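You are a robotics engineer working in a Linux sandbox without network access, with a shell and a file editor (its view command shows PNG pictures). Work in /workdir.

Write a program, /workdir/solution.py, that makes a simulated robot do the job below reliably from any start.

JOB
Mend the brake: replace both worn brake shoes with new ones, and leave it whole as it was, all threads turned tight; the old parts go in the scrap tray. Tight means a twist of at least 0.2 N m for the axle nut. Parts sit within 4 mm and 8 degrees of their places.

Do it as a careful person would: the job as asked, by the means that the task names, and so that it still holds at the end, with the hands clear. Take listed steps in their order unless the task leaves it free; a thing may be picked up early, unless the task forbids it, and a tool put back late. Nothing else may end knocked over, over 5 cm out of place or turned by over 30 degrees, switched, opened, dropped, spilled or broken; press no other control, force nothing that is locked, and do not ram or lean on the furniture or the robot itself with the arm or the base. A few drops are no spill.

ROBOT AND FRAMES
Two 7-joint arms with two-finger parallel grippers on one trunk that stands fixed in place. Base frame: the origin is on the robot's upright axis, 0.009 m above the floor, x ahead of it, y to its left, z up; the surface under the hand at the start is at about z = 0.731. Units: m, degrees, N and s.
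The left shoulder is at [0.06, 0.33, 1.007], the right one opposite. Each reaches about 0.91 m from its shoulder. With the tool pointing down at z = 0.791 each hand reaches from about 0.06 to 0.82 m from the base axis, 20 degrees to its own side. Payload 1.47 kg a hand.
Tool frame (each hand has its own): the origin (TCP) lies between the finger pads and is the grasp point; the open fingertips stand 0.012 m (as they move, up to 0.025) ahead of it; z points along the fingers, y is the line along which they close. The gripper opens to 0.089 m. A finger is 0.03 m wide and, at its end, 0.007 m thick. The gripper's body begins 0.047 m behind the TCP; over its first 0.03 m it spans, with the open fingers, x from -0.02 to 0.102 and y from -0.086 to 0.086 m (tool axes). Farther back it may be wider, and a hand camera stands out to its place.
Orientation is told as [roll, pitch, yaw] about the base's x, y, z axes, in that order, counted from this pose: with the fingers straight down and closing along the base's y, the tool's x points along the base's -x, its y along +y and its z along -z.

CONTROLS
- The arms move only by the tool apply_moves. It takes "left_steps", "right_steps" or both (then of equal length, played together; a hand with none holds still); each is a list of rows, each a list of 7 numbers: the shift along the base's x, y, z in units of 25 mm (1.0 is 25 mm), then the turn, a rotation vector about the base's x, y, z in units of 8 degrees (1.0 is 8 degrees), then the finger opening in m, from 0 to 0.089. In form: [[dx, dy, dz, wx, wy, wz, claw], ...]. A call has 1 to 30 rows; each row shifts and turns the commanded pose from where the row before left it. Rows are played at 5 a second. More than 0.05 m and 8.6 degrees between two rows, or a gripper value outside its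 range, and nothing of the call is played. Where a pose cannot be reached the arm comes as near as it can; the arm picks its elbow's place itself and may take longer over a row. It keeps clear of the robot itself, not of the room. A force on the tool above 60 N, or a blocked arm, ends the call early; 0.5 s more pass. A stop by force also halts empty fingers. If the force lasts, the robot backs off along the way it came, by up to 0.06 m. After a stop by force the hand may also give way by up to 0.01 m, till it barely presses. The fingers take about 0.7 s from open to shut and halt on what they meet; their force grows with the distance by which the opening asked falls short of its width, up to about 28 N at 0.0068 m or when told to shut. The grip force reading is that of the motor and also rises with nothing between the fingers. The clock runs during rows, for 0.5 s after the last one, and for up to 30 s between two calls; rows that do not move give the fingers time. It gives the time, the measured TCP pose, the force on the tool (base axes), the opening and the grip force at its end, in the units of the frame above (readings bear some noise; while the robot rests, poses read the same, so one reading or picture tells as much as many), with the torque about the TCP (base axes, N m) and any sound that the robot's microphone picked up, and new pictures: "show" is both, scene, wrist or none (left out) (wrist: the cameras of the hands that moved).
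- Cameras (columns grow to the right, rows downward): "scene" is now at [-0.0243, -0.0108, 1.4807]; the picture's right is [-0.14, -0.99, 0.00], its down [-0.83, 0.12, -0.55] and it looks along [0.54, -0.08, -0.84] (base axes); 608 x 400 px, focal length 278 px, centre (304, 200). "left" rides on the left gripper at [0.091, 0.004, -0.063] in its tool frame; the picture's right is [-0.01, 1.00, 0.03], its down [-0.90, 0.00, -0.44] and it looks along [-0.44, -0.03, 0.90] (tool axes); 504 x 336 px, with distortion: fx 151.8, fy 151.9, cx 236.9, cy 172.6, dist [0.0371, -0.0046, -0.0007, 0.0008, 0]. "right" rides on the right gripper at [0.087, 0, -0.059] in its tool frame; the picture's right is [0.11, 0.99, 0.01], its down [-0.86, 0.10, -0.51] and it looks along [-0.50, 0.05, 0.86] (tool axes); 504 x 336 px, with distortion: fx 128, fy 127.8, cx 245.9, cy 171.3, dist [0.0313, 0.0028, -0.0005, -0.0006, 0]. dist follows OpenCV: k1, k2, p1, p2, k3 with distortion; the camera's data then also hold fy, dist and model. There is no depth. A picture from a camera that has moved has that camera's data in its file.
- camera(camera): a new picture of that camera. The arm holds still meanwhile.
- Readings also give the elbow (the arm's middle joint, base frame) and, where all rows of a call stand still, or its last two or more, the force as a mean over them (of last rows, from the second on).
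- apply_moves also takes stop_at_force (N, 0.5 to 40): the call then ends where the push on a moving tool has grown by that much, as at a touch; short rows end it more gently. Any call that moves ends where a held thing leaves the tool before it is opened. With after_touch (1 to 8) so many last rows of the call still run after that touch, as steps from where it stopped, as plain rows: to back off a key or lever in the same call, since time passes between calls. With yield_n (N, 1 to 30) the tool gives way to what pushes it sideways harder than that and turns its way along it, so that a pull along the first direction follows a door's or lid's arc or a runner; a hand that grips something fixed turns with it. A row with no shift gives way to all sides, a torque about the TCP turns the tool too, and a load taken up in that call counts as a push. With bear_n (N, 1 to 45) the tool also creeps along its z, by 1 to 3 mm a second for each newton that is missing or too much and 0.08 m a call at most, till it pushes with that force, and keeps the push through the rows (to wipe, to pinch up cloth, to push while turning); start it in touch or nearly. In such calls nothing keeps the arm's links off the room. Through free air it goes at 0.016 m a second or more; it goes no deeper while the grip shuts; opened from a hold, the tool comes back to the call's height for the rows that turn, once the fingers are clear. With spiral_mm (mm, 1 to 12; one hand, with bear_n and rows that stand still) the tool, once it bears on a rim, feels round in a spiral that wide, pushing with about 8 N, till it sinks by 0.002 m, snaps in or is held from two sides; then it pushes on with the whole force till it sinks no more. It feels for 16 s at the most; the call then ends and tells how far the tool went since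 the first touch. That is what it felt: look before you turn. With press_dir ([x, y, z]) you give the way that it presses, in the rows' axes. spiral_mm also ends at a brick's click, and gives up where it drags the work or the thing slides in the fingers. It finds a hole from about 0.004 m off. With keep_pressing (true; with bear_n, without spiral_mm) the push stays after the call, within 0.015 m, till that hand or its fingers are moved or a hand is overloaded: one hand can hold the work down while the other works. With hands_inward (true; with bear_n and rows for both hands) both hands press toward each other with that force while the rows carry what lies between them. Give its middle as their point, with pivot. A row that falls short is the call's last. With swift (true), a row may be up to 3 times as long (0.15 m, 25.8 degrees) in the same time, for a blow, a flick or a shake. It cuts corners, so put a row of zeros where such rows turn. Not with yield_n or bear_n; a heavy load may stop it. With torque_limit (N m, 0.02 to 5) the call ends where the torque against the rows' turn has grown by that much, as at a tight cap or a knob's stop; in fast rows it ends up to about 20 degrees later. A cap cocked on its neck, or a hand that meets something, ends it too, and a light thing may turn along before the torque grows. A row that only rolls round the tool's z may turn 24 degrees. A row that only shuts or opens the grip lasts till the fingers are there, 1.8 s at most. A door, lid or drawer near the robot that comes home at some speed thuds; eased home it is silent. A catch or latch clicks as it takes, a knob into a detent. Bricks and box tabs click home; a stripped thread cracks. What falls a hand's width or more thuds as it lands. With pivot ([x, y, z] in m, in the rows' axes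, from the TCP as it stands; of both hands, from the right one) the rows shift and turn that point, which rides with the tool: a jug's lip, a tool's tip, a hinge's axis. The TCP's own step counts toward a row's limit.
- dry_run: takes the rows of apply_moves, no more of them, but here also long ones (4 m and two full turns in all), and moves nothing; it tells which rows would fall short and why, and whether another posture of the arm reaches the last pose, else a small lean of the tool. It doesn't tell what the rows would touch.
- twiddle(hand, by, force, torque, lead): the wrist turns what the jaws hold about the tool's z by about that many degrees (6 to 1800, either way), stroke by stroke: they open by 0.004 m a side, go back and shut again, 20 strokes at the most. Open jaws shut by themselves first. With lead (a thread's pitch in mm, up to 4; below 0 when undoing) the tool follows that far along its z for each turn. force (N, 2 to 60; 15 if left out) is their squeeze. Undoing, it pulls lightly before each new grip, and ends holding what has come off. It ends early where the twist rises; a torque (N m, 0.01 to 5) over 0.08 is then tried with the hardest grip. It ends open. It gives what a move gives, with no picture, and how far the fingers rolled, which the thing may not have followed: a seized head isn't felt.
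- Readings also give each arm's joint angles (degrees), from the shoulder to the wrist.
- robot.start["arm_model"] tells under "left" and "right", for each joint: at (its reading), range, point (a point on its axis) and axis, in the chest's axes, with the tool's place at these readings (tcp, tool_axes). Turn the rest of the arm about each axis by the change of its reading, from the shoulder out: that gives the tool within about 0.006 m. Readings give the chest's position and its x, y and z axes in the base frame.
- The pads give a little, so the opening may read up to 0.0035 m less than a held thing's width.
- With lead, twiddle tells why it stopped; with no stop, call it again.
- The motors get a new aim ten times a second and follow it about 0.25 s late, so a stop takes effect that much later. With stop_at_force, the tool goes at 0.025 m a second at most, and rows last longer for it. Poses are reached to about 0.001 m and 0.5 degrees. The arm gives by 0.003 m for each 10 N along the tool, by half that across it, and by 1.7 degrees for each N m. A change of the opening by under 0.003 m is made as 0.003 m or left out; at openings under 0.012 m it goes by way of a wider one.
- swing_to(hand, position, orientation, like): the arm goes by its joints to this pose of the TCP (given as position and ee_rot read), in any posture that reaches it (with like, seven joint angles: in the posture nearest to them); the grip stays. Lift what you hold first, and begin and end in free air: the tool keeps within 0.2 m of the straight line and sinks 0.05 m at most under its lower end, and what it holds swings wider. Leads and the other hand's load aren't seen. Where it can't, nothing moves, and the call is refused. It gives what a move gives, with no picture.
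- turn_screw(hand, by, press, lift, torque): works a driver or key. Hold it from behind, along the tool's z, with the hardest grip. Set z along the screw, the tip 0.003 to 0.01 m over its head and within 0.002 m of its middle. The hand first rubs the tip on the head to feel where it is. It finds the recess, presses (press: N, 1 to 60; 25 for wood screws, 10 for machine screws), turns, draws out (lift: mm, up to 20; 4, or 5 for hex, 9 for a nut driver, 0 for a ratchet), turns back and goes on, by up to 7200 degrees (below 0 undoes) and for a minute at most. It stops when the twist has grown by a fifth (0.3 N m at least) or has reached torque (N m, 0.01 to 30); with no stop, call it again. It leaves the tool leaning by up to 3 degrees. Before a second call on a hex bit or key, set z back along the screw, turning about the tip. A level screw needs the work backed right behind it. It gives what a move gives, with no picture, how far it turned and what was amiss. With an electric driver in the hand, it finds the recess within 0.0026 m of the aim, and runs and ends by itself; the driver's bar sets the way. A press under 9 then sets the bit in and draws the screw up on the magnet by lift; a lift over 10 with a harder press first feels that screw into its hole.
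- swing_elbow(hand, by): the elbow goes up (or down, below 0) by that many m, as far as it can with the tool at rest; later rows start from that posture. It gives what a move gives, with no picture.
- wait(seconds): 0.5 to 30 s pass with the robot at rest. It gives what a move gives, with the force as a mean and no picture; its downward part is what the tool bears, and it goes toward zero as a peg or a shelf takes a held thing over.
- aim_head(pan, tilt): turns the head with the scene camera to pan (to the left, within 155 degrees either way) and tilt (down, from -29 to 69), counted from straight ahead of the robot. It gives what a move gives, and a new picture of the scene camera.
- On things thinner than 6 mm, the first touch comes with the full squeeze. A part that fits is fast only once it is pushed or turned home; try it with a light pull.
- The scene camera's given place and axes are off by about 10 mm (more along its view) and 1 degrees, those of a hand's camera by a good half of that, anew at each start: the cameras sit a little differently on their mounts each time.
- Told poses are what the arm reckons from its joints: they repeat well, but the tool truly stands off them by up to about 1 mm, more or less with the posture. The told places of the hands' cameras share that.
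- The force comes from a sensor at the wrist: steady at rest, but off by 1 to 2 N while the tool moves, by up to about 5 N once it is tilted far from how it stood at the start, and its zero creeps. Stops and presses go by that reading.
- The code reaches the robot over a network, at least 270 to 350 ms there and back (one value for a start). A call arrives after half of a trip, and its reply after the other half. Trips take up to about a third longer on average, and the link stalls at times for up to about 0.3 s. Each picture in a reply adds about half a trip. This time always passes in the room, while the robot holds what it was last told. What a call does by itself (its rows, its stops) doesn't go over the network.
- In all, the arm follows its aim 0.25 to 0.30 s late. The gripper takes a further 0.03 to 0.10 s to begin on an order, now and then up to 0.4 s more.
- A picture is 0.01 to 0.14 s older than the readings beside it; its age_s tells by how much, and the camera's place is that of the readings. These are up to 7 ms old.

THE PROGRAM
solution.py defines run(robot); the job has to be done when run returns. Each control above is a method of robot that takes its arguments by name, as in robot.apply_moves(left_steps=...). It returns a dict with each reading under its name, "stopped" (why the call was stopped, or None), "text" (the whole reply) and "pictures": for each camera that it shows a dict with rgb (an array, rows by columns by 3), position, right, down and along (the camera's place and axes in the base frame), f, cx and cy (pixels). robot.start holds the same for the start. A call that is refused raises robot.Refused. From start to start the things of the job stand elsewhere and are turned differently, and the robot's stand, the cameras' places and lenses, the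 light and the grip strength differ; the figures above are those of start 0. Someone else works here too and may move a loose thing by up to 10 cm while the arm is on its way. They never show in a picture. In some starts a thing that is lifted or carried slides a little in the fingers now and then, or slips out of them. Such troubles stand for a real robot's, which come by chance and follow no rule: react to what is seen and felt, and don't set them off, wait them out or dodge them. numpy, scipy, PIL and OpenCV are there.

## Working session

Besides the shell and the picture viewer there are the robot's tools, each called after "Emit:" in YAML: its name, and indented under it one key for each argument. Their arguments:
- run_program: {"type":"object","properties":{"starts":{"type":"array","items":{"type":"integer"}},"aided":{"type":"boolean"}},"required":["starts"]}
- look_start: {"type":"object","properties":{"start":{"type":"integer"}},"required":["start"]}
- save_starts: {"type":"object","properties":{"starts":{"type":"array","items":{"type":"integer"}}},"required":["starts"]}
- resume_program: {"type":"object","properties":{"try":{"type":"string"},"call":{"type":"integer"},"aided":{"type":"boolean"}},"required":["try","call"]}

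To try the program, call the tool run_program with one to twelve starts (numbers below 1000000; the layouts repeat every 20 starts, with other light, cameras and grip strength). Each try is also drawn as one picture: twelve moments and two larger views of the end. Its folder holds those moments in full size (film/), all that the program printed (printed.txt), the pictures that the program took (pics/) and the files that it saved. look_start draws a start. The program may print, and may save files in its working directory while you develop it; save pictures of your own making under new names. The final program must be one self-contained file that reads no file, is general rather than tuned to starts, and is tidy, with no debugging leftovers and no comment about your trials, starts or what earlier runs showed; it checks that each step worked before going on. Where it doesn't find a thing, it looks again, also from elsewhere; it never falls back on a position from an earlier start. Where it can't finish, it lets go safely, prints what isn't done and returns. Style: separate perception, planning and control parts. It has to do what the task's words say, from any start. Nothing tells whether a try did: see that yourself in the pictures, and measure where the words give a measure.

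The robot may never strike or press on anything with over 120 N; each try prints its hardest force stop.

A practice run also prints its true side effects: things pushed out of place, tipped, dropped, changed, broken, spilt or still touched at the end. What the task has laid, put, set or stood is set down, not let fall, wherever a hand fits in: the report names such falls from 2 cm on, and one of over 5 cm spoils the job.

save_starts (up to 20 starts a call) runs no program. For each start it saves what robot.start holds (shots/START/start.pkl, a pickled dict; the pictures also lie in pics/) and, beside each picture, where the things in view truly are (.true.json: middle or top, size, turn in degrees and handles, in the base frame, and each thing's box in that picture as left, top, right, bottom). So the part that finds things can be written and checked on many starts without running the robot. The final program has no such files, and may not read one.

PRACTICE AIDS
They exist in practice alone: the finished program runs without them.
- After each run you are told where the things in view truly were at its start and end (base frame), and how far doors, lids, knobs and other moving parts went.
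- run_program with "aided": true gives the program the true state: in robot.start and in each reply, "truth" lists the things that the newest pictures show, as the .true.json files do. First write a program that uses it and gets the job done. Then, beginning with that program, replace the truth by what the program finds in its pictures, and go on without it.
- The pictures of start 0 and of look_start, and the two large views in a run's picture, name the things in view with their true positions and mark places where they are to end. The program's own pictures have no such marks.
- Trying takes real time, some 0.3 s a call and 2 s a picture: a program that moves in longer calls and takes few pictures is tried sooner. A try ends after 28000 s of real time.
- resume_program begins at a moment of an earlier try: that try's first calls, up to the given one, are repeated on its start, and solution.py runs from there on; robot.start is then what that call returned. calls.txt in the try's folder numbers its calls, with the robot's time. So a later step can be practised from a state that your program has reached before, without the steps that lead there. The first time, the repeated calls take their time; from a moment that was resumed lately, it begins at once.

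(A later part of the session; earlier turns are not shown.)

Emit:
resume_program:
  try: "runs/017_start18"
  call: 208
  aided: true

```text
start 18: the program ran to its end; ended at 630 s after 17 calls; force stops 0; side effects: none; picture: runs/019_start18/film.png
truly, at the start (base frame, m): new brake shoe middle [0.683, -0.215, 0.743], turned 95.0 degrees; new brake shoe middle [0.623, -0.106, 0.743], turned -80.0 degrees; ribbed alloy drum middle [0.667, 0.01, 0.798], turned -81.0 degrees; axle washer middle [0.667, 0.01, 0.832], turned -81.0 degrees; axle nut middle [0.667, 0.01, 0.842], turned 108.0 degrees; scrap top [0.638, 0.222, 0.736], turned -84.0 degrees; scrap tray middle [0.638, 0.222, 0.746], turned -84.0 degrees
truly, at the end (base frame, m): new brake shoe middle [0.671, -0.021, 0.777], turned -81.0 degrees; new brake shoe middle [0.623, -0.111, 0.743], turned -77.0 degrees; horseshoe return spring middle [0.475, 0.2, 0.736], turned -80.0 degrees; ribbed alloy drum middle [0.491, 0.041, 0.763], turned -80.0 degrees; axle washer middle [0.512, -0.16, 0.734], turned -81.0 degrees; axle nut middle [0.501, -0.09, 0.737], turned 109.0 degrees; worn brake shoe middle [0.63, 0.271, 0.747], turned -83.0 degrees; worn brake shoe middle [0.643, 0.169, 0.747], turned 99.0 degrees; scrap top [0.638, 0.222, 0.736], turned -84.0 degrees; cylinder barrel middle [0.619, -0.363, 0.772], turned -100.0 degrees; cylinder head middle [0.785, -0.337, 0.753], turned -121.0 degrees; scrap tray middle [0.638, 0.222, 0.746], turned -84.0 degrees; brake leaflet middle [0.979, 0.041, 0.864], turned -67.0 degrees; head washer middle [0.616, -0.55, 0.763], turned -81.0 degrees
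598.4 [ 0.6271 -0.1321  0.7726] [0.5, 0.0, 0.9] 0.0083 27.9 [ -3.1  26.1 -29.6] -80.0 180 
599.9 [ 0.6266 -0.1321  0.7774] [0.4, -0.2, -0.3] 0.0083 27.7 [ -3.6  26.1 -29.4] -80.0 180 
601.1 [ 0.6266 -0.132   0.7824] [0.6, 0.1, -0.4] 0.0083 27.9 [ -3.6  26.  -29.4] -80.0 180 
602.4 [ 0.6268 -0.1325  0.7877] [0.5, 0.1, 0.4] 0.0029 2.7 [ -3.8  21.5 -44.7] -77.0 180 
603.4 [ 0.6265 -0.1323  0.7887] [0.6, -0.1, 0.7] 0.0 22.4 [ -3.5  21.3 -45.7] -77.0 180 stopped in row 1 (right hand): the held thing left the tool; the commanded pose is now the measured one
604.6 [ 0.6267 -0.1324  0.7937] [0.7, 0.0, 0.3] 0.0 22.0 [ -3.7  21.4 -50.7] -77.0 180 
605.9 [ 0.6263 -0.1326  0.7988] [0.5, -0.1, 0.6] 0.0 22.6 [ -3.3  21.6 -55.8] -77.0 180 
607.2 [ 0.6258 -0.1327  0.828 ] [0.4, -0.1, 0.7] 0.0 22.8 [ -2.8  21.7 -85. ] -77.0 180 
608.6 [ 0.6265 -0.1319  0.8588] [0.7, 0.1, 0.7] 0.0 22.8 [  -3.5   20.9 -115.8] -77.0 180 
609.9 [ 0.6266 -0.1324  0.888 ] [0.3, 0.1, 0.3] 0.0 22.8 [  -3.6   21.4 -145. ] -77.0 180 
612.0 [ 0.6271 -0.0933  0.8882] [0.6, 0.0, 0.6] 0.0 22.7 [  43.9   72.3 -111.2] -81.0 0 
613.2 [ 0.6263 -0.1322  0.8881] [0.9, 1.0, 0.4] 0.0 22.5 [  -3.3   21.2 -145.1] -77.0 180 
614.5 [ 0.6279 -0.0946  0.8885] [0.2, -1.0, 0.4] 0.0 22.7 [  43.1   73.6 -111.5] -81.0 0 
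616.6 [ 0.6261 -0.1309  0.8888] [0.8, -0.1, 0.8] 0.0 23.2 [  -3.1   19.9 -145.8] -77.0 180 
621.4 [ 0.6261 -0.1323  0.8889] [0.6, 0.0, 0.7] 0.0 22.7 [  -3.1   21.3 -145.9] -77.0 180 
625.5 [ 0.6261 -0.1321  0.8889] [0.6, 0.0, 0.6] 0.0 23.0 [  -3.1   21.1 -145.9] -77.0 180 
629.5 [ 0.6261 -0.1322  0.889 ] [0.8, -0.1, 0.5] 0.0 22.6 [  -3.1   21.2 -146. ] -77.0 180
```

Emit:
resume_program:
  try: "runs/017_start1"
  call: 156
  aided: true

```text
start 1: the program ran to its end; ended at 474 s after 17 calls; force stops 0; side effects: bk worn1 was dropped, not set down; picture: runs/020_start1/film.png
truly, at the start (base frame, m): new brake shoe middle [0.562, -0.285, 0.756], turned -84.0 degrees; new brake shoe middle [0.393, -0.12, 0.756], turned -82.0 degrees; ribbed alloy drum middle [0.508, -0.027, 0.81], turned -95.0 degrees; axle washer middle [0.508, -0.027, 0.844], turned -95.0 degrees; axle nut middle [0.508, -0.027, 0.854], turned 36.0 degrees; scrap top [0.519, 0.182, 0.748], turned -109.0 degrees; scrap tray middle [0.519, 0.182, 0.759], turned -109.0 degrees; cylinder barrel middle [0.379, -0.347, 0.784], turned -92.0 degrees
truly, at the end (base frame, m): new brake shoe middle [0.562, -0.285, 0.756], turned -84.0 degrees; new brake shoe middle [0.393, -0.12, 0.756], turned -82.0 degrees; horseshoe return spring middle [0.374, 0.258, 0.749], turned -95.0 degrees; ribbed alloy drum middle [0.334, 0.04, 0.775], turned -94.0 degrees; axle washer middle [0.483, -0.184, 0.747], turned -95.0 degrees; axle nut middle [0.547, -0.151, 0.75], turned 37.0 degrees; worn brake shoe middle [0.533, 0.229, 0.76], turned -109.0 degrees; worn brake shoe middle [0.488, 0.083, 0.772], turned -52.0 degrees; scrap top [0.519, 0.182, 0.748], turned -109.0 degrees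; scrap tray middle [0.519, 0.182, 0.759], turned -109.0 degrees; brake leaflet middle [0.805, 0.021, 0.879], turned -81.0 degrees; head washer middle [0.326, -0.509, 0.776], turned -95.0 degrees; head washer middle [0.321, -0.557, 0.776], turned -95.0 degrees; head washer middle [0.317, -0.604, 0.776], turned -95.0 degrees; spark plug middle [0.367, -0.609, 0.787], turned -95.0 degrees; cylinder barrel middle [0.379, -0.347, 0.784], turned -92.0 degrees
444.5 [0.5077 0.0321 0.8241] [0.5, 2.7, 0.5] 0.007 28.1 [  2.3 -27.1 -34.1] 84.0 179 
445.8 [0.5077 0.0315 0.8284] [0.4, 2.3, -0.8] 0.007 27.8 [  2.3 -26.5 -34.4] 84.0 180 
447.1 [0.5073 0.0315 0.8334] [1.7, 2.4, -1.1] 0.007 28.2 [  2.7 -26.5 -34.4] 84.0 180 
448.4 [0.5077 0.0315 0.8384] [0.4, 3.1, -1.1] 0.007 28.0 [  2.3 -26.5 -34.4] 84.0 180 
449.6 [0.5066 0.0308 0.8434] [0.4, 0.3, -0.6] 0.0067 27.6 [  2.4 -26.8 -34.4] 83.0 179 
450.9 [0.5071 0.0303 0.8481] [0.2, 0.4, -0.6] 0.0067 27.8 [  1.9 -26.3 -34.1] 83.0 179 
452.1 [0.507  0.0303 0.8539] [0.2, 0.2, -0.7] 0.0067 27.9 [  2.  -26.3 -33.9] 83.0 179 
453.4 [0.5066 0.0307 0.8828] [0.0, 0.3, -0.4] 0.0067 27.6 [  1.4 -26.7 -33.8] 83.0 179 
454.7 [0.5069 0.0302 0.913 ] [0.4, 0.2, -0.8] 0.0067 27.5 [  2.1 -26.2 -34. ] 83.0 179 
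455.9 [0.5069 0.03   0.9435] [0.1, 0.2, -0.3] 0.0035 1.8 [   2.1  -15.  -126.5] 87.0 160 
457.1 [0.5067 0.0362 0.9436] [0.2, 0.1, -0.2] 0.0 22.5 [ -18.7   46.8 -171.6] -52.0 50 stopped in row 1 (left hand): the held thing left the tool; the commanded pose is now the measured one
458.3 [ 0.5077 -0.0033  0.9433] [-0.2, 0.3, 0.0] 0.0 22.3 [ -19.7   86.3 -171.3] -52.0 50 
459.8 [0.5064 0.0362 0.944 ] [0.4, 0.2, -0.2] 0.0 22.9 [ -18.4   46.8 -172. ] -52.0 50 
461.0 [ 0.5075 -0.003   0.9434] [0.2, 0.2, -0.4] 0.0 22.5 [ -19.5   86.  -171.4] -52.0 50 
465.1 [ 0.5068 -0.0038  0.9435] [-0.1, 0.2, -0.1] 0.0 22.7 [ -18.8   86.8 -171.5] -52.0 50 
469.1 [ 0.5068 -0.0038  0.9435] [0.0, 0.2, 0.0] 0.0 22.6 [ -18.8   86.8 -171.5] -52.0 50 
473.2 [ 0.5067 -0.0039  0.9435] [0.0, 0.1, 0.0] 0.0 22.5 [ -18.7   86.9 -171.5] -52.0 50
```

```bash
cd /workdir && wc -l dev/src/*.py dev/*.py && cat dev/src/00_head.py dev/src/10_shapes.py
```

```text
    88 dev/src/00_head.py
   205 dev/src/10_shapes.py
   321 dev/src/20_vision.py
   251 dev/src/30_scene.py
   263 dev/src/40_planning.py
    96 dev/src/50_control.py
   224 dev/src/60_job.py
    66 dev/base.py
    26 dev/data.py
    61 dev/dbg.py
    30 dev/dbg0.py
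    12 dev/kin.py
    45 dev/lib.py
    16 dev/list.py
    15 dev/mont.py
    16 dev/s9.py
     6 dev/sub.py
    19 dev/t1.py
    31 dev/t2.py
    17 dev/t3.py
    16 dev/t4.py
    15 dev/u1.py
    15 dev/u2.py
     8 dev/u3.py
    28 dev/u4.py
    18 dev/u5.py
     7 dev/v1.py
    14 dev/v2.py
    24 dev/v3.py
    23 dev/v4.py
    12 dev/v5.py
    10 dev/v6.py
    28 dev/v7.py
    56 dev/vis0.py
    22 dev/x1.py
    17 dev/x2.py
    32 dev/x3.py
    28 dev/x4.py
    35 dev/x5.py
    14 dev/x6.py
    32 dev/x7.py
    36 dev/x8.py
  2298 total
"""Replace both shoes of a drum brake.

The brake is opened (nut, washer, drum, spring), the worn shoes are laid in the scrap tray, the new
ones are fitted, and the brake is closed again in the reverse order and its nut is turned tight.

Parts of this file: frames, shapes, perception, planning, control, and the job itself.
Lengths are in metres and angles in degrees; only the drawings of the shapes are in millimetres.
"""
import itertools
from dataclasses import dataclass, field, replace
from functools import cached_property

import cv2
import numpy as np
from numpy.linalg import inv, norm
from scipy.spatial import cKDTree
from scipy.spatial.transform import Rotation

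MM = 0.001
UP = np.array([0.0, 0.0, 1.0])


class Trouble(Exception):
    """A step of the job cannot be done."""


class Setback(Exception):
    """A part has slipped, was missed or is not where it was; the step can be tried again."""


# ======================================================================================
# Frames (4 x 4 matrices)
# ======================================================================================

def shift(x=0.0, y=0.0, z=0.0):
    frame = np.eye(4)
    frame[:3, 3] = x, y, z
    return frame


def turn(x=0.0, y=0.0, z=0.0):
    frame = np.eye(4)
    frame[:3, :3] = cv2.Rodrigues(np.radians(np.array([x, y, z], float)))[0]
    return frame


def nudge(step):
    """A small motion: three shifts in millimetres and a rotation vector in degrees."""
    return shift(*np.asarray(step[:3]) * MM) @ turn(*step[3:6])


def transform(frame, points):
    if frame.ndim > 2:
        return points @ np.swapaxes(frame[:, :3, :3], 1, 2) + frame[:, None, :3, 3]
    return np.asarray(points) @ frame[:3, :3].T + frame[:3, 3]


def bearing(vector):
    return np.degrees(np.arctan2(vector[..., 1], vector[..., 0]))


def about(point, motion):
    return shift(*point) @ motion @ shift(*-np.asarray(point))


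def at_height(pose, z):
    pose = pose.copy()
    pose[..., 2, 3] = z
    return pose


def tilt(frame):
    return float(np.degrees(np.arccos(np.clip(frame[2, 2], -1, 1))))


def rotation_between(start, end):
    """The rotation vector, in base axes, that takes one frame's axes to the other's."""
    return Rotation.from_matrix(end[:3, :3] @ start[:3, :3].T).as_rotvec(degrees=True)


def gap(one, other):
    """The level distance between the origins of two frames."""
    return float(norm(one[:2, 3] - other[:2, 3]))


DOWN = turn(x=180)  # the tool pointing down, its camera on the +x side


# ======================================================================================
# Shapes: every part is drawn as a set of upright prisms
# ======================================================================================

def arc(radius, start=0, end=360, centre=(0, 0)):
    angles = np.radians(np.linspace(start, end, int(abs(end - start) / 6) + 1))
    points = np.c_[np.cos(angles), np.sin(angles)] * radius + centre
    return points[:-1] if abs(end - start) == 360 else points


def disc(radius, x=0, y=0):
    return arc(radius, centre=(x, y))


def band(inner, outer, start, end):
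    return np.r_[arc(outer, start, end), arc(inner, end, start)]


def box(x0, x1, y0, y1):
    return np.array([(x0, y0), (x1, y0), (x1, y1), (x0, y1)], float)


def bar(start, end, width):
    start, end = np.array(start, float), np.array(end, float)
    side = np.array([start[1] - end[1], end[0] - start[0]]) * width / 2 / norm(end - start)
    return np.array([start - side, end - side, end + side, start + side])


@dataclass
class Prism:
    outline: np.ndarray
    foot: float
    top: float
    hole: np.ndarray = None
    marked: bool = False  # it shows by its colour even where it lies flush with its neighbours
    drawn: bool = True    # False: it only hides what is behind it

    @property
    def loops(self):
        return [self.outline] if self.hole is None else [self.outline, self.hole[::-1]]

    def raised(self, by):
        return replace(self, foot=self.foot + by, top=self.top + by)

    def mirrored(self):
        hole = None if self.hole is None else self.hole[::-1] * (-1, 1)
        return replace(self, outline=self.outline[::-1] * (-1, 1), hole=hole)


class Shape:
    """A solid that can tell which points it fills and which edges it shows to an eye."""

    CELL = 0.25
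    SKIN = 0.45

    def __init__(self, prisms, spacing=1.5):
        self.prisms, self.spacing = prisms, spacing
        corners = np.vstack([p.outline for p in prisms])
        self.low = np.r_[corners.min(0), min(p.foot for p in prisms)] - 1
        self.high = np.r_[corners.max(0), max(p.top for p in prisms)] + 1
        self.cells = ((self.high - self.low) / self.CELL).astype(int) + 1
        self.cover = np.zeros(self.cells[:2], np.uint32)
        self.span = np.zeros(self.cells[2], np.uint32)
        heights = self.low[2] + np.arange(self.cells[2]) * self.CELL
        for bit, prism in enumerate(prisms):
            mask = np.zeros(self.cells[:2], np.uint8)
            loops = [np.rint((loop - self.low[:2])[:, ::-1] / self.CELL).astype(np.int32) for loop in prism.loops]
            self.cover[cv2.fillPoly(mask, loops, 1) > 0] |= np.uint32(1 << bit)
            self.span[(heights >= prism.foot) & (heights <= prism.top)] |= np.uint32(1 << bit)
        self.walls = [(prism, loop) for prism in prisms if prism.drawn for loop in prism.loops]
        self.rims = np.concatenate([self._rim(prism, loop, up) for prism, loop in self.walls for up in (-1, 1)])
        self.middle = (self.low + self.high) / 2 * MM
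        self.radius = float(norm(corners * MM - self.middle[:2], axis=1).max())

    def mirrored(self):
        return Shape([prism.mirrored() for prism in self.prisms], self.spacing)

    def fills(self, points):
        """Which of these points (mm) lie inside."""
        cell = np.clip(((points - self.low) / self.CELL + 0.5).astype(np.int32), 0, self.cells - 1)
        return (self.cover[cell[..., 0], cell[..., 1]] & self.span[cell[..., 2]]) > 0

    def _rim(self, prism, loop, up):
        """Rows of (point, tangent, way out) along the upper or lower edge of a wall."""
        sides = np.roll(loop, -1, 0) - loop
        lengths = norm(sides, axis=1)
        starts = np.r_[0, np.cumsum(lengths)]
        count = max(8, round(starts[-1] / self.spacing))
        run = (np.arange(count) + 0.5) * starts[-1] / count
        side = np.searchsorted(starts, run) - 1
        along = np.c_[(sides / lengths[:, None])[side], np.zeros(count)]
        points = np.c_[loop[side], np.full(count, prism.top if up > 0 else prism.foot)]
        points += along * (run - starts[side])[:, None]
        out = np.cross(along, UP)
        beside, beyond, across = (self.fills(points + self.SKIN * (a * out + b * up * UP))
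                                  for a, b in ((1, -1), (-1, 1), (1, 1)))
        way_out = np.where(~across[:, None], out + up * UP, np.where(beside[:, None], -1, 1) * (out - up * UP))
        ridge = ~across & ((~beside & ~beyond) | prism.marked)
        crease = across & (beside != beyond)
        return np.stack([points, along, way_out], 1)[ridge | crease]

    def edges(self, eye):
        """All rims, with the upright corners and outlines that an eye at this place (mm) would see."""
        rows = [self.rims]
        for prism, loop in self.walls:
            along = np.roll(loop, -1, 0) - loop
            out = along[:, ::-1] * (1, -1) / norm(along, axis=1, keepdims=True)
            before = np.roll(out, 1, 0)
            facing = (out * (eye[:2] - loop)).sum(1) > 0
            heights = np.arange(prism.foot + 1, prism.top - 0.9, self.spacing)
            for i in np.flatnonzero((facing != np.roll(facing, 1)) | ((out * before).sum(1) < 0.8)):
                way_out = (*(out[i] + before[i]) / 2, 0)
                rows.append(np.reshape([((*loop[i], z), UP, way_out) for z in heights], (-1, 3, 3)))
        return np.concatenate(rows)


# The brake's frame: origin on the bench under the axle, y toward the pivot pins. Each loose part has
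# its origin on the axle too, at the level of its own foot.
PIN = (12.9, 45.6)
PEG = (27.8, -36.8)
SHOE_LEVEL, SPRING_LEVEL, DRUM_LEVEL, WASHER_LEVEL, NUT_LEVEL, AXLE_TOP = 34.0, 41.5, 35.3, 97.8, 102.8, 117.5

STAND = Shape([
    Prism(box(-61, 61, -61, 61), 0, 8),
    Prism(disc(30), 8, 28, drawn=False),
    Prism(disc(75.2), 30, SHOE_LEVEL),
    Prism(box(-6.4, 6.4, -103, -45), 22.5, 26),
    Prism(box(-4, 4, -55, -37), SHOE_LEVEL, 54),
    Prism(disc(4, *PIN), SHOE_LEVEL, 56),
    Prism(disc(4, *PIN), SHOE_LEVEL, 56).mirrored(),
    Prism(disc(4.7, 0, 28), SHOE_LEVEL, 48),
    Prism(disc(12), SHOE_LEVEL, 59),
    Prism(disc(8), 59, 96),
    Prism(disc(5.0), 96, AXLE_TOP)], spacing=2)

DRUM = Shape([
    Prism(disc(69.4), 0, 28.3),
    *(Prism(disc(72.3), z, z + 0.6) for z in (2, 11, 20)),
    Prism(disc(21.7), 28.3, 61, hole=disc(9)),
    Prism(disc(20.3), 61, 62.5, hole=disc(9)),
    *(Prism(disc(7.7, 35.2 * x, 35.2 * y), 27, 29, marked=True) for x in (-1, 1) for y in (-1, 1))], spacing=2.5)

WASHER = Shape([Prism(disc(15.4), 0, 5, hole=disc(6.7))], spacing=1)

NUT = Shape([Prism(arc(10.7, 30, 390)[::10], 0, 11, hole=disc(5.5))], spacing=1)

CLOSED_BRAKE = Shape([
    *STAND.prisms[:4], STAND.prisms[-1],
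    *(prism.raised(DRUM_LEVEL) for prism in DRUM.prisms),
    *(prism.raised(WASHER_LEVEL) for prism in WASHER.prisms),
    Prism(disc(10.5), NUT_LEVEL, AXLE_TOP - 1.5, drawn=False)], spacing=2.5)

SPRING_LEG = [Prism(bar((15.7, -22), PEG, 3), 7.5, 16), Prism(disc(1.8, *PEG), 0, 16)]
SPRING = Shape([Prism(band(26.3, 29.4, -55, 235), 7.5, 16), *SPRING_LEG, *(p.mirrored() for p in SPRING_LEG)])


def shoe_shape(lining):
    return Shape([
        Prism(band(54.6, 58.3, -73, 62), 0, 24),
        Prism(band(58.3, 58.3 + lining, -64, 54), 0, 24, marked=True),
        Prism(band(37, 55, -72, 66), 9.5, 15, hole=disc(2.7, *PEG)),
        Prism(disc(10.7, *PIN), 6, 18.3, hole=disc(4.6, *PIN)),
        Prism(box(4.7, 17.9, -55, -37), 6, 18.3)])


NEW_SHOES, WORN_SHOES = ((shape, shape.mirrored()) for shape in (shoe_shape(3.2), shoe_shape(0.6)))

TRAY_FLOOR = 4.0
TRAY = Shape([
    Prism(box(-110, 110, -91, 91), 0, 28, hole=box(-107, 107, -88, 88)),
    Prism(box(-109, 109, -90, 90), 0, TRAY_FLOOR, drawn=False)], spacing=4)

# A finger: origin in the middle of its tip's inner edge, y toward its back, z out of the tip.
FINGER = Shape([
    Prism(box(-15, 15, 0, 7.2), -39.3, -2.1),
    Prism(box(-15, 15, 7, 13), -30, -11, drawn=False),
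    Prism(box(-18, 18, 3, 30), -45, -30, drawn=False),
    Prism(box(-18, 18, 0, 50), -75, -45, drawn=False)], spacing=1)

PALM = Shape([Prism(box(-21, 21, -55, 55), -60, -47)])


def finger_reach(opening):
    """How far the fingertips stand ahead of the TCP."""
    return float(np.interp(opening, (0, 0.008, 0.018, 0.03, 0.04, 0.05, 0.07, 0.089),
                           (0.025, 0.0257, 0.0258, 0.0256, 0.0247, 0.0234, 0.0192, 0.0125)))


@dataclass(eq=False)
class Body:
    """A shape at a place."""
    shape: Shape
    pose: np.ndarray
    scale: float = 1.0  # one factor, or one for each axis

    @property
    def placing(self):
        """Takes the shape's drawing (mm) to the base frame."""
        return self.pose @ np.diag([*np.ones(3) * self.scale * MM, 1])

    @property
    def middle(self):
        return transform(self.pose, self.shape.middle * self.scale)
```

```bash
cd /workdir && cat dev/src/20_vision.py
```

```text
# ======================================================================================
# Perception: pictures, and shapes matched to their edges
# ======================================================================================

class Camera:
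    """One of the robot's cameras, with the correction of its told place once that is known."""

    def __init__(self, name, bracket=None):
        self.name = name
        self.bracket = bracket  # its told place in the tool's frame; None for the head
        self.correction = np.eye(4)


def told_frame(picture):
    frame = shift(*picture["position"])
    frame[:3, :3] = Rotation.from_matrix(np.c_[picture["right"], picture["down"], picture["along"]]).as_matrix()
    return frame


def sample(image, pixels, border=cv2.BORDER_REPLICATE):
    """The image's values at an array of (column, row) pairs."""
    grid = np.asarray(pixels, np.float32)
    return cv2.remap(image, grid, None, cv2.INTER_LINEAR, borderMode=border)


def blurred(image, sigma):
    return cv2.GaussianBlur(np.ascontiguousarray(image, np.float32), (0, 0), sigma)


def without_specks(mask, size):
    return cv2.morphologyEx(mask.astype(np.uint8), cv2.MORPH_OPEN, np.ones((size, size))) > 0


def edge_tensor(image):
    """The squared colour gradient, and its direction as a complex number of twice the angle."""
    gradient = (cv2.Scharr(image, cv2.CV_32F, 1, 0) + 1j * cv2.Scharr(image, cv2.CV_32F, 0, 1)) / 32
    return (abs(gradient) ** 2).sum(2), (gradient ** 2).sum(2)


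class View:
    """A picture with the place and the lens of its camera."""

    ANGLE_WEIGHT = 1.6  # pixels that count as much as half a radian between two edges

    def __init__(self, picture, camera, opening=None):
        self.camera, self.opening = camera, opening
        self.image = picture["rgb"].astype(np.float32)
        self.told = told_frame(picture)
        self.focal = np.array([picture["f"], picture.get("fy", picture["f"])])
        self.centre = np.array([picture["cx"], picture["cy"]])
        self.lens = picture.get("dist", np.zeros(5))

    @property
    def pose(self):
        return self.told @ self.camera.correction

    @cached_property
    def tool(self):
        return self.told @ inv(self.camera.bracket)

    @cached_property
    def fingers(self):
        if self.opening is None:
            return []
        tip = shift(0, self.opening / 2, finger_reach(self.opening))
        return [Body(FINGER, self.tool @ turn(z=side) @ tip) for side in (0, 180)]

    def project(self, points):
        local = transform(inv(self.pose), points)
        depth = np.maximum(local[..., 2], 1e-6)
        x, y = local[..., 0] / depth, local[..., 1] / depth
        k1, k2, p1, p2, k3 = self.lens
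        r2 = np.minimum(x * x + y * y, 6.0)
        bulge = 1 + r2 * (k1 + r2 * (k2 + r2 * k3)) + np.where(r2 < 6.0, 2 * (p1 * y + p2 * x), 0)
        return np.stack([x * bulge + p2 * r2, y * bulge + p1 * r2], -1) * self.focal + self.centre

    def shows(self, pixels, margin=3):
        return ((pixels > margin) & (pixels < np.array(self.image.shape[1::-1]) - 1 - margin)).all(-1)

    def mask(self, bodies):
        """1 where these bodies cover the picture."""
        mask = np.zeros(self.image.shape[:2], np.float32)
        for body in bodies:
            for prism in body.shape.prisms:
                foot, top = (np.rint(self.project(transform(body.placing, np.insert(prism.outline, 2, z, 1))))
                             .clip(-5000, 5000).astype(np.int32) for z in (prism.foot, prism.top))
                walls = np.stack([foot, top, np.roll(top, 1, 0), np.roll(foot, 1, 0)], 1)
                for face in (foot, top, *walls):
                    cv2.fillPoly(mask, [face], 1)
        return mask

    @cached_property
    def finger_mask(self):
        return cv2.dilate(self.mask(self.fingers and [*self.fingers, Body(PALM, self.tool)]), np.ones((3, 3)))

    @cached_property
    def tints(self):
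        """The picture's colours with their brightness taken out."""
        levels = np.log(blurred(self.image, 1) + 8)
        return levels - levels.mean(2, keepdims=True)

    def sees(self, pixels):
        """Which of an array of pixels lie in the picture and clear of the hand."""
        return sample(1 - self.finger_mask, pixels, cv2.BORDER_CONSTANT) > 0.99

    @cached_property
    def edgels(self):
        """The picture's edge points: places, strengths from 0 to 1, and a tree to look them up."""
        smooth = blurred(self.image, 0.6)
        power, direction = edge_tensor(smooth)
        slope = np.sqrt((power + abs(direction)) / 2).astype(np.float32)
        angle = np.angle(direction) / 2
        normal = np.stack([np.cos(angle), np.sin(angle)], -1)
        grid = np.stack(np.meshgrid(np.arange(slope.shape[1]), np.arange(slope.shape[0])), -1)
        behind, ahead = sample(slope, grid - normal), sample(slope, grid + normal)
        contrast = slope / (smooth.mean(2) + 60)
        peak = (slope > behind) & (slope >= ahead) & (contrast > 0.02)
        offset = (behind - ahead)[peak] / (behind + ahead - 2 * slope)[peak] / 2
        places = grid[peak] + normal[peak] * offset[:, None]
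        strength = 1 - np.exp(-contrast[peak] / 0.06)
        return places, strength, cKDTree(np.c_[self._key(places, normal[peak]), 2.5 * (1 - strength)])

    def _key(self, pixels, normals):
        x, y = normals.T
        return np.c_[pixels, self.ANGLE_WEIGHT * (x * x - y * y), self.ANGLE_WEIGHT * 2 * x * y]

    def nearest_edges(self, pixels, normals, tolerance):
        """For each expected edge point the likeliest one in the picture, and the belief in it."""
        places, strength, tree = self.edgels
        keys = self._key(pixels, normals)
        index = tree.query(np.c_[keys, np.zeros(len(keys))])[1]
        miss = tree.data[index, :4] - keys
        across = (miss[:, :2] * normals).sum(1)
        otherwise = (miss ** 2).sum(1) - across ** 2
        belief = strength[index] / (1 + (across / tolerance) ** 2 + otherwise / (2 + tolerance ** 2)) ** 2
        return places[index], belief


RAY_STEPS = np.r_[np.arange(0, 8, 0.6), np.arange(8, 60, 2.0), np.arange(60, 260, 4.0)] * MM


def hidden(points, eye, bodies):
    """Which points one of these bodies hides from the eye."""
    rays = (eye - points) / norm(eye - points, axis=1, keepdims=True)
    result = np.zeros(len(points), bool)
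    for body in bodies:
        size = norm((body.shape.high - body.shape.low) * body.scale) / 2 * MM
        near = ~result & (norm(np.cross(body.middle - points, rays), axis=1) < size)
        into = inv(body.placing)
        starts, ways = transform(into, points[near]), rays[near] @ into[:3, :3].T
        result[near] = body.shape.fills(starts[:, None] + ways[:, None] * RAY_STEPS[:, None]).any(1)
    return result


class Outline:
    """The edges of a body that one view should show."""

    def __init__(self, view, body, others=()):
        self.view, self.body = view, body
        eye = view.pose[:3, 3]
        edges = body.shape.edges(transform(inv(body.placing), eye))
        edges = edges[view.shows(view.project(transform(body.placing, edges[:, 0])))]
        outside = transform(body.placing, edges[:, 0] + Shape.SKIN * edges[:, 2])
        covered = hidden(outside, eye, dict.fromkeys([body, *others]))
        if body.shape is not FINGER and len(edges):
            covered |= sample(view.finger_mask, view.project(outside)[None])[0] > 0
        self.points, self.tangents, self.ways_out = edges[~covered].transpose(1, 0, 2)

    def pixels(self):
        return self.view.project(transform(self.body.placing, self.points))

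    def match(self, tolerance):
        pixels = self.pixels()
        along = self.view.project(transform(self.body.placing, self.points + 0.1 * self.tangents)) - pixels
        length = norm(along, axis=1) + 1e-9
        self.normals = along[:, ::-1] * (1, -1) / length[:, None]
        self.extent = np.minimum(length * 10 * self.body.shape.spacing, 2)
        self.targets, self.belief = self.view.nearest_edges(pixels, self.normals, tolerance)

    def errors(self):
        return ((self.pixels() - self.targets) * self.normals).sum(1) * np.sqrt(self.belief * self.extent)


def agreement(outlines):
    """The share of these outlines that the pictures bear out."""
    for outline in outlines:
        outline.match(1.2)
    return sum(o.belief @ o.extent for o in outlines) / (sum(o.extent.sum() for o in outlines) + 5)


def adjust(outlines_of, arrange, spread, tolerances=(4, 2, 1)):
    """Find the numbers for which arrange(numbers) lays the outlines on the pictures' edges.

    spread tells how far from zero each number is expected to be.
    """
    spread = np.asarray(spread, float)
    numbers = np.zeros(len(spread))
    arrange(numbers)
    for tolerance in tolerances:
        outlines = outlines_of()
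        for _ in range(8):
            for outline in outlines:
                outline.match(tolerance)
            errors = np.concatenate([o.errors() for o in outlines])
            slopes = []
            for probe in np.eye(len(spread)) * 0.01:
                arrange((numbers + probe) * spread)
                slopes.append((np.concatenate([o.errors() for o in outlines]) - errors) / 0.01)
            slopes = np.array(slopes)
            doubt = (1 + tolerance / 2) ** 2
            step = np.linalg.solve(slopes @ slopes.T + doubt * np.eye(len(spread)), -slopes @ errors - doubt * numbers)
            numbers += step
            arrange(numbers * spread)
            if abs(step @ slopes).max(initial=0) < 0.03 * tolerance:
                break
    return numbers * spread


def search(body, attitudes, views, reach, cell, count=3):
    """The likeliest poses of a body among these attitudes, each shifted by up to reach in x and y.

    The pictures are flattened onto the levels of the body's edges, where a shift of the body is a
    plain shift of its outline. All attitudes stand at about the same place.
    """
    trials = [replace(body, pose=pose) for pose in attitudes]
    centre = np.mean([trial.middle[:2] for trial in trials], 0)
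    steps = int(reach / cell)
    half = steps + int((body.shape.radius * np.max(body.scale) + 0.015
                        + max(norm(trial.middle[:2] - centre) for trial in trials)) / cell)
    ground = centre + np.stack(np.meshgrid(*[np.arange(-half, half + 1)] * 2), -1) * cell
    size = 2 * steps + 1
    layers = {}

    def layer(view, level):
        if (view, level) not in layers:
            pixels = view.project(np.insert(ground, 2, level * cell, 2))
            seen, flat = view.sees(pixels), blurred(sample(view.image, pixels), 0.6)
            power, direction = edge_tensor(flat)
            lines = seen * direction / (power + (0.05 * (flat.mean(2) + 60)) ** 2)
            layers[view, level] = [blurred(part, 0.7) for part in (lines.real, lines.imag, seen)]
        return layers[view, level]

    best, which = np.full((size, size), -1, np.float32), np.zeros((size, size), int)
    for number, trial in enumerate(trials):
        score, weight = np.zeros((2, size, size), np.float32)
        for view in views:
            rims = body.shape.rims[::max(1, round(1.5 * cell / MM / body.shape.spacing))]
            outside = transform(trial.placing, rims[:, 0] + Shape.SKIN * rims[:, 2])
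            overhead = np.r_[centre, view.pose[2, 3]]
            rims = rims[~hidden(outside, view.pose[:3, 3] if reach < 0.06 else overhead, [trial])]
            points, tangents = transform(trial.placing, rims[:, 0]), rims[:, 1] @ trial.pose[:3, :3].T
            corners = np.rint(np.c_[points[:, :2] - centre, points[:, 2]] / cell).astype(int)
            for (i, j, level), (x, y, _) in zip((corners + (half - steps, half - steps, 0)).tolist(), tangents.tolist()):
                cosine, sine, seen = (part[j:j + size, i:i + size] for part in layer(view, level))
                score += (y * y - x * x) * cosine - 2 * x * y * sine
                weight += seen + 0.2
        score /= weight + 1
        which[score > best] = number
        best = np.maximum(best, score)
    poses = []
    for _ in range(count):
        j, i = np.unravel_index(best.argmax(), best.shape)
        poses.append(shift((i - steps) * cell, (j - steps) * cell) @ attitudes[which[j, i]])
        cv2.circle(best, (int(i), int(j)), 5, -1, -1)
    return poses


def spun(body, pose, yaws):
    """A pose turned by each of these angles about the upright through the body's middle."""
    middle = replace(body, pose=pose).middle
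    return [about(middle, turn(z=yaw)) @ pose for yaw in yaws]


def refine(body, views, others, spread, tolerances=(4, 2, 1)):
    """Move a body onto its edges in the views, about its middle. Returns the agreement.

    spread: the expected shifts (mm) along its axes and turns about them.
    """
    middle = shift(*body.shape.middle * body.scale)
    start = body.pose @ middle

    def arrange(numbers):
        body.pose = start @ nudge(numbers) @ inv(middle)

    def outlines():
        return [Outline(view, body, others) for view in views]

    adjust(outlines, arrange, spread, tolerances)
    return agreement(outlines())


def best_fit(body, poses, views, others, spread, tolerances=(2, 1)):
    """The best that comes of refining a body from each of these poses: its agreement and its pose."""
    trials = [replace(body, pose=pose) for pose in poses]
    others = [other for other in others if other is not body]
    scores = [refine(trial, views, others, spread, tolerances) for trial in trials]
    return max(scores), trials[np.argmax(scores)].pose


def finger_outlines(views):
    return [Outline(view, finger, view.fingers) for view in views for finger in view.fingers]


def align_with_fingers(camera, views):
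    """Correct a hand camera's place so that the dark fingers lie where its pictures show them."""
    camera.correction = np.eye(4)
    offsets = np.array(list(itertools.product(range(-12, 13), range(-12, 13), range(-18, 19, 3)))) * MM
    score = np.zeros(len(offsets))
    for outline in finger_outlines(views):
        view, light = outline.view, np.log(outline.view.image.mean(2) + 15)
        outside, inside = (transform(outline.body.placing, (outline.points + side * outline.ways_out)[::4])
                           - (offsets @ view.told[:3, :3].T)[:, None] for side in (1, -1))
        score += np.clip(sample(light, view.project(outside)) - sample(light, view.project(inside)), -1, 1).sum(1)
    coarse = shift(*offsets[score.argmax()])

    def arrange(numbers):
        camera.correction = coarse @ nudge(numbers)

    adjust(lambda: finger_outlines(views), arrange, [2, 2, 4, 0.5, 0.5, 0.7], (2, 1))
```

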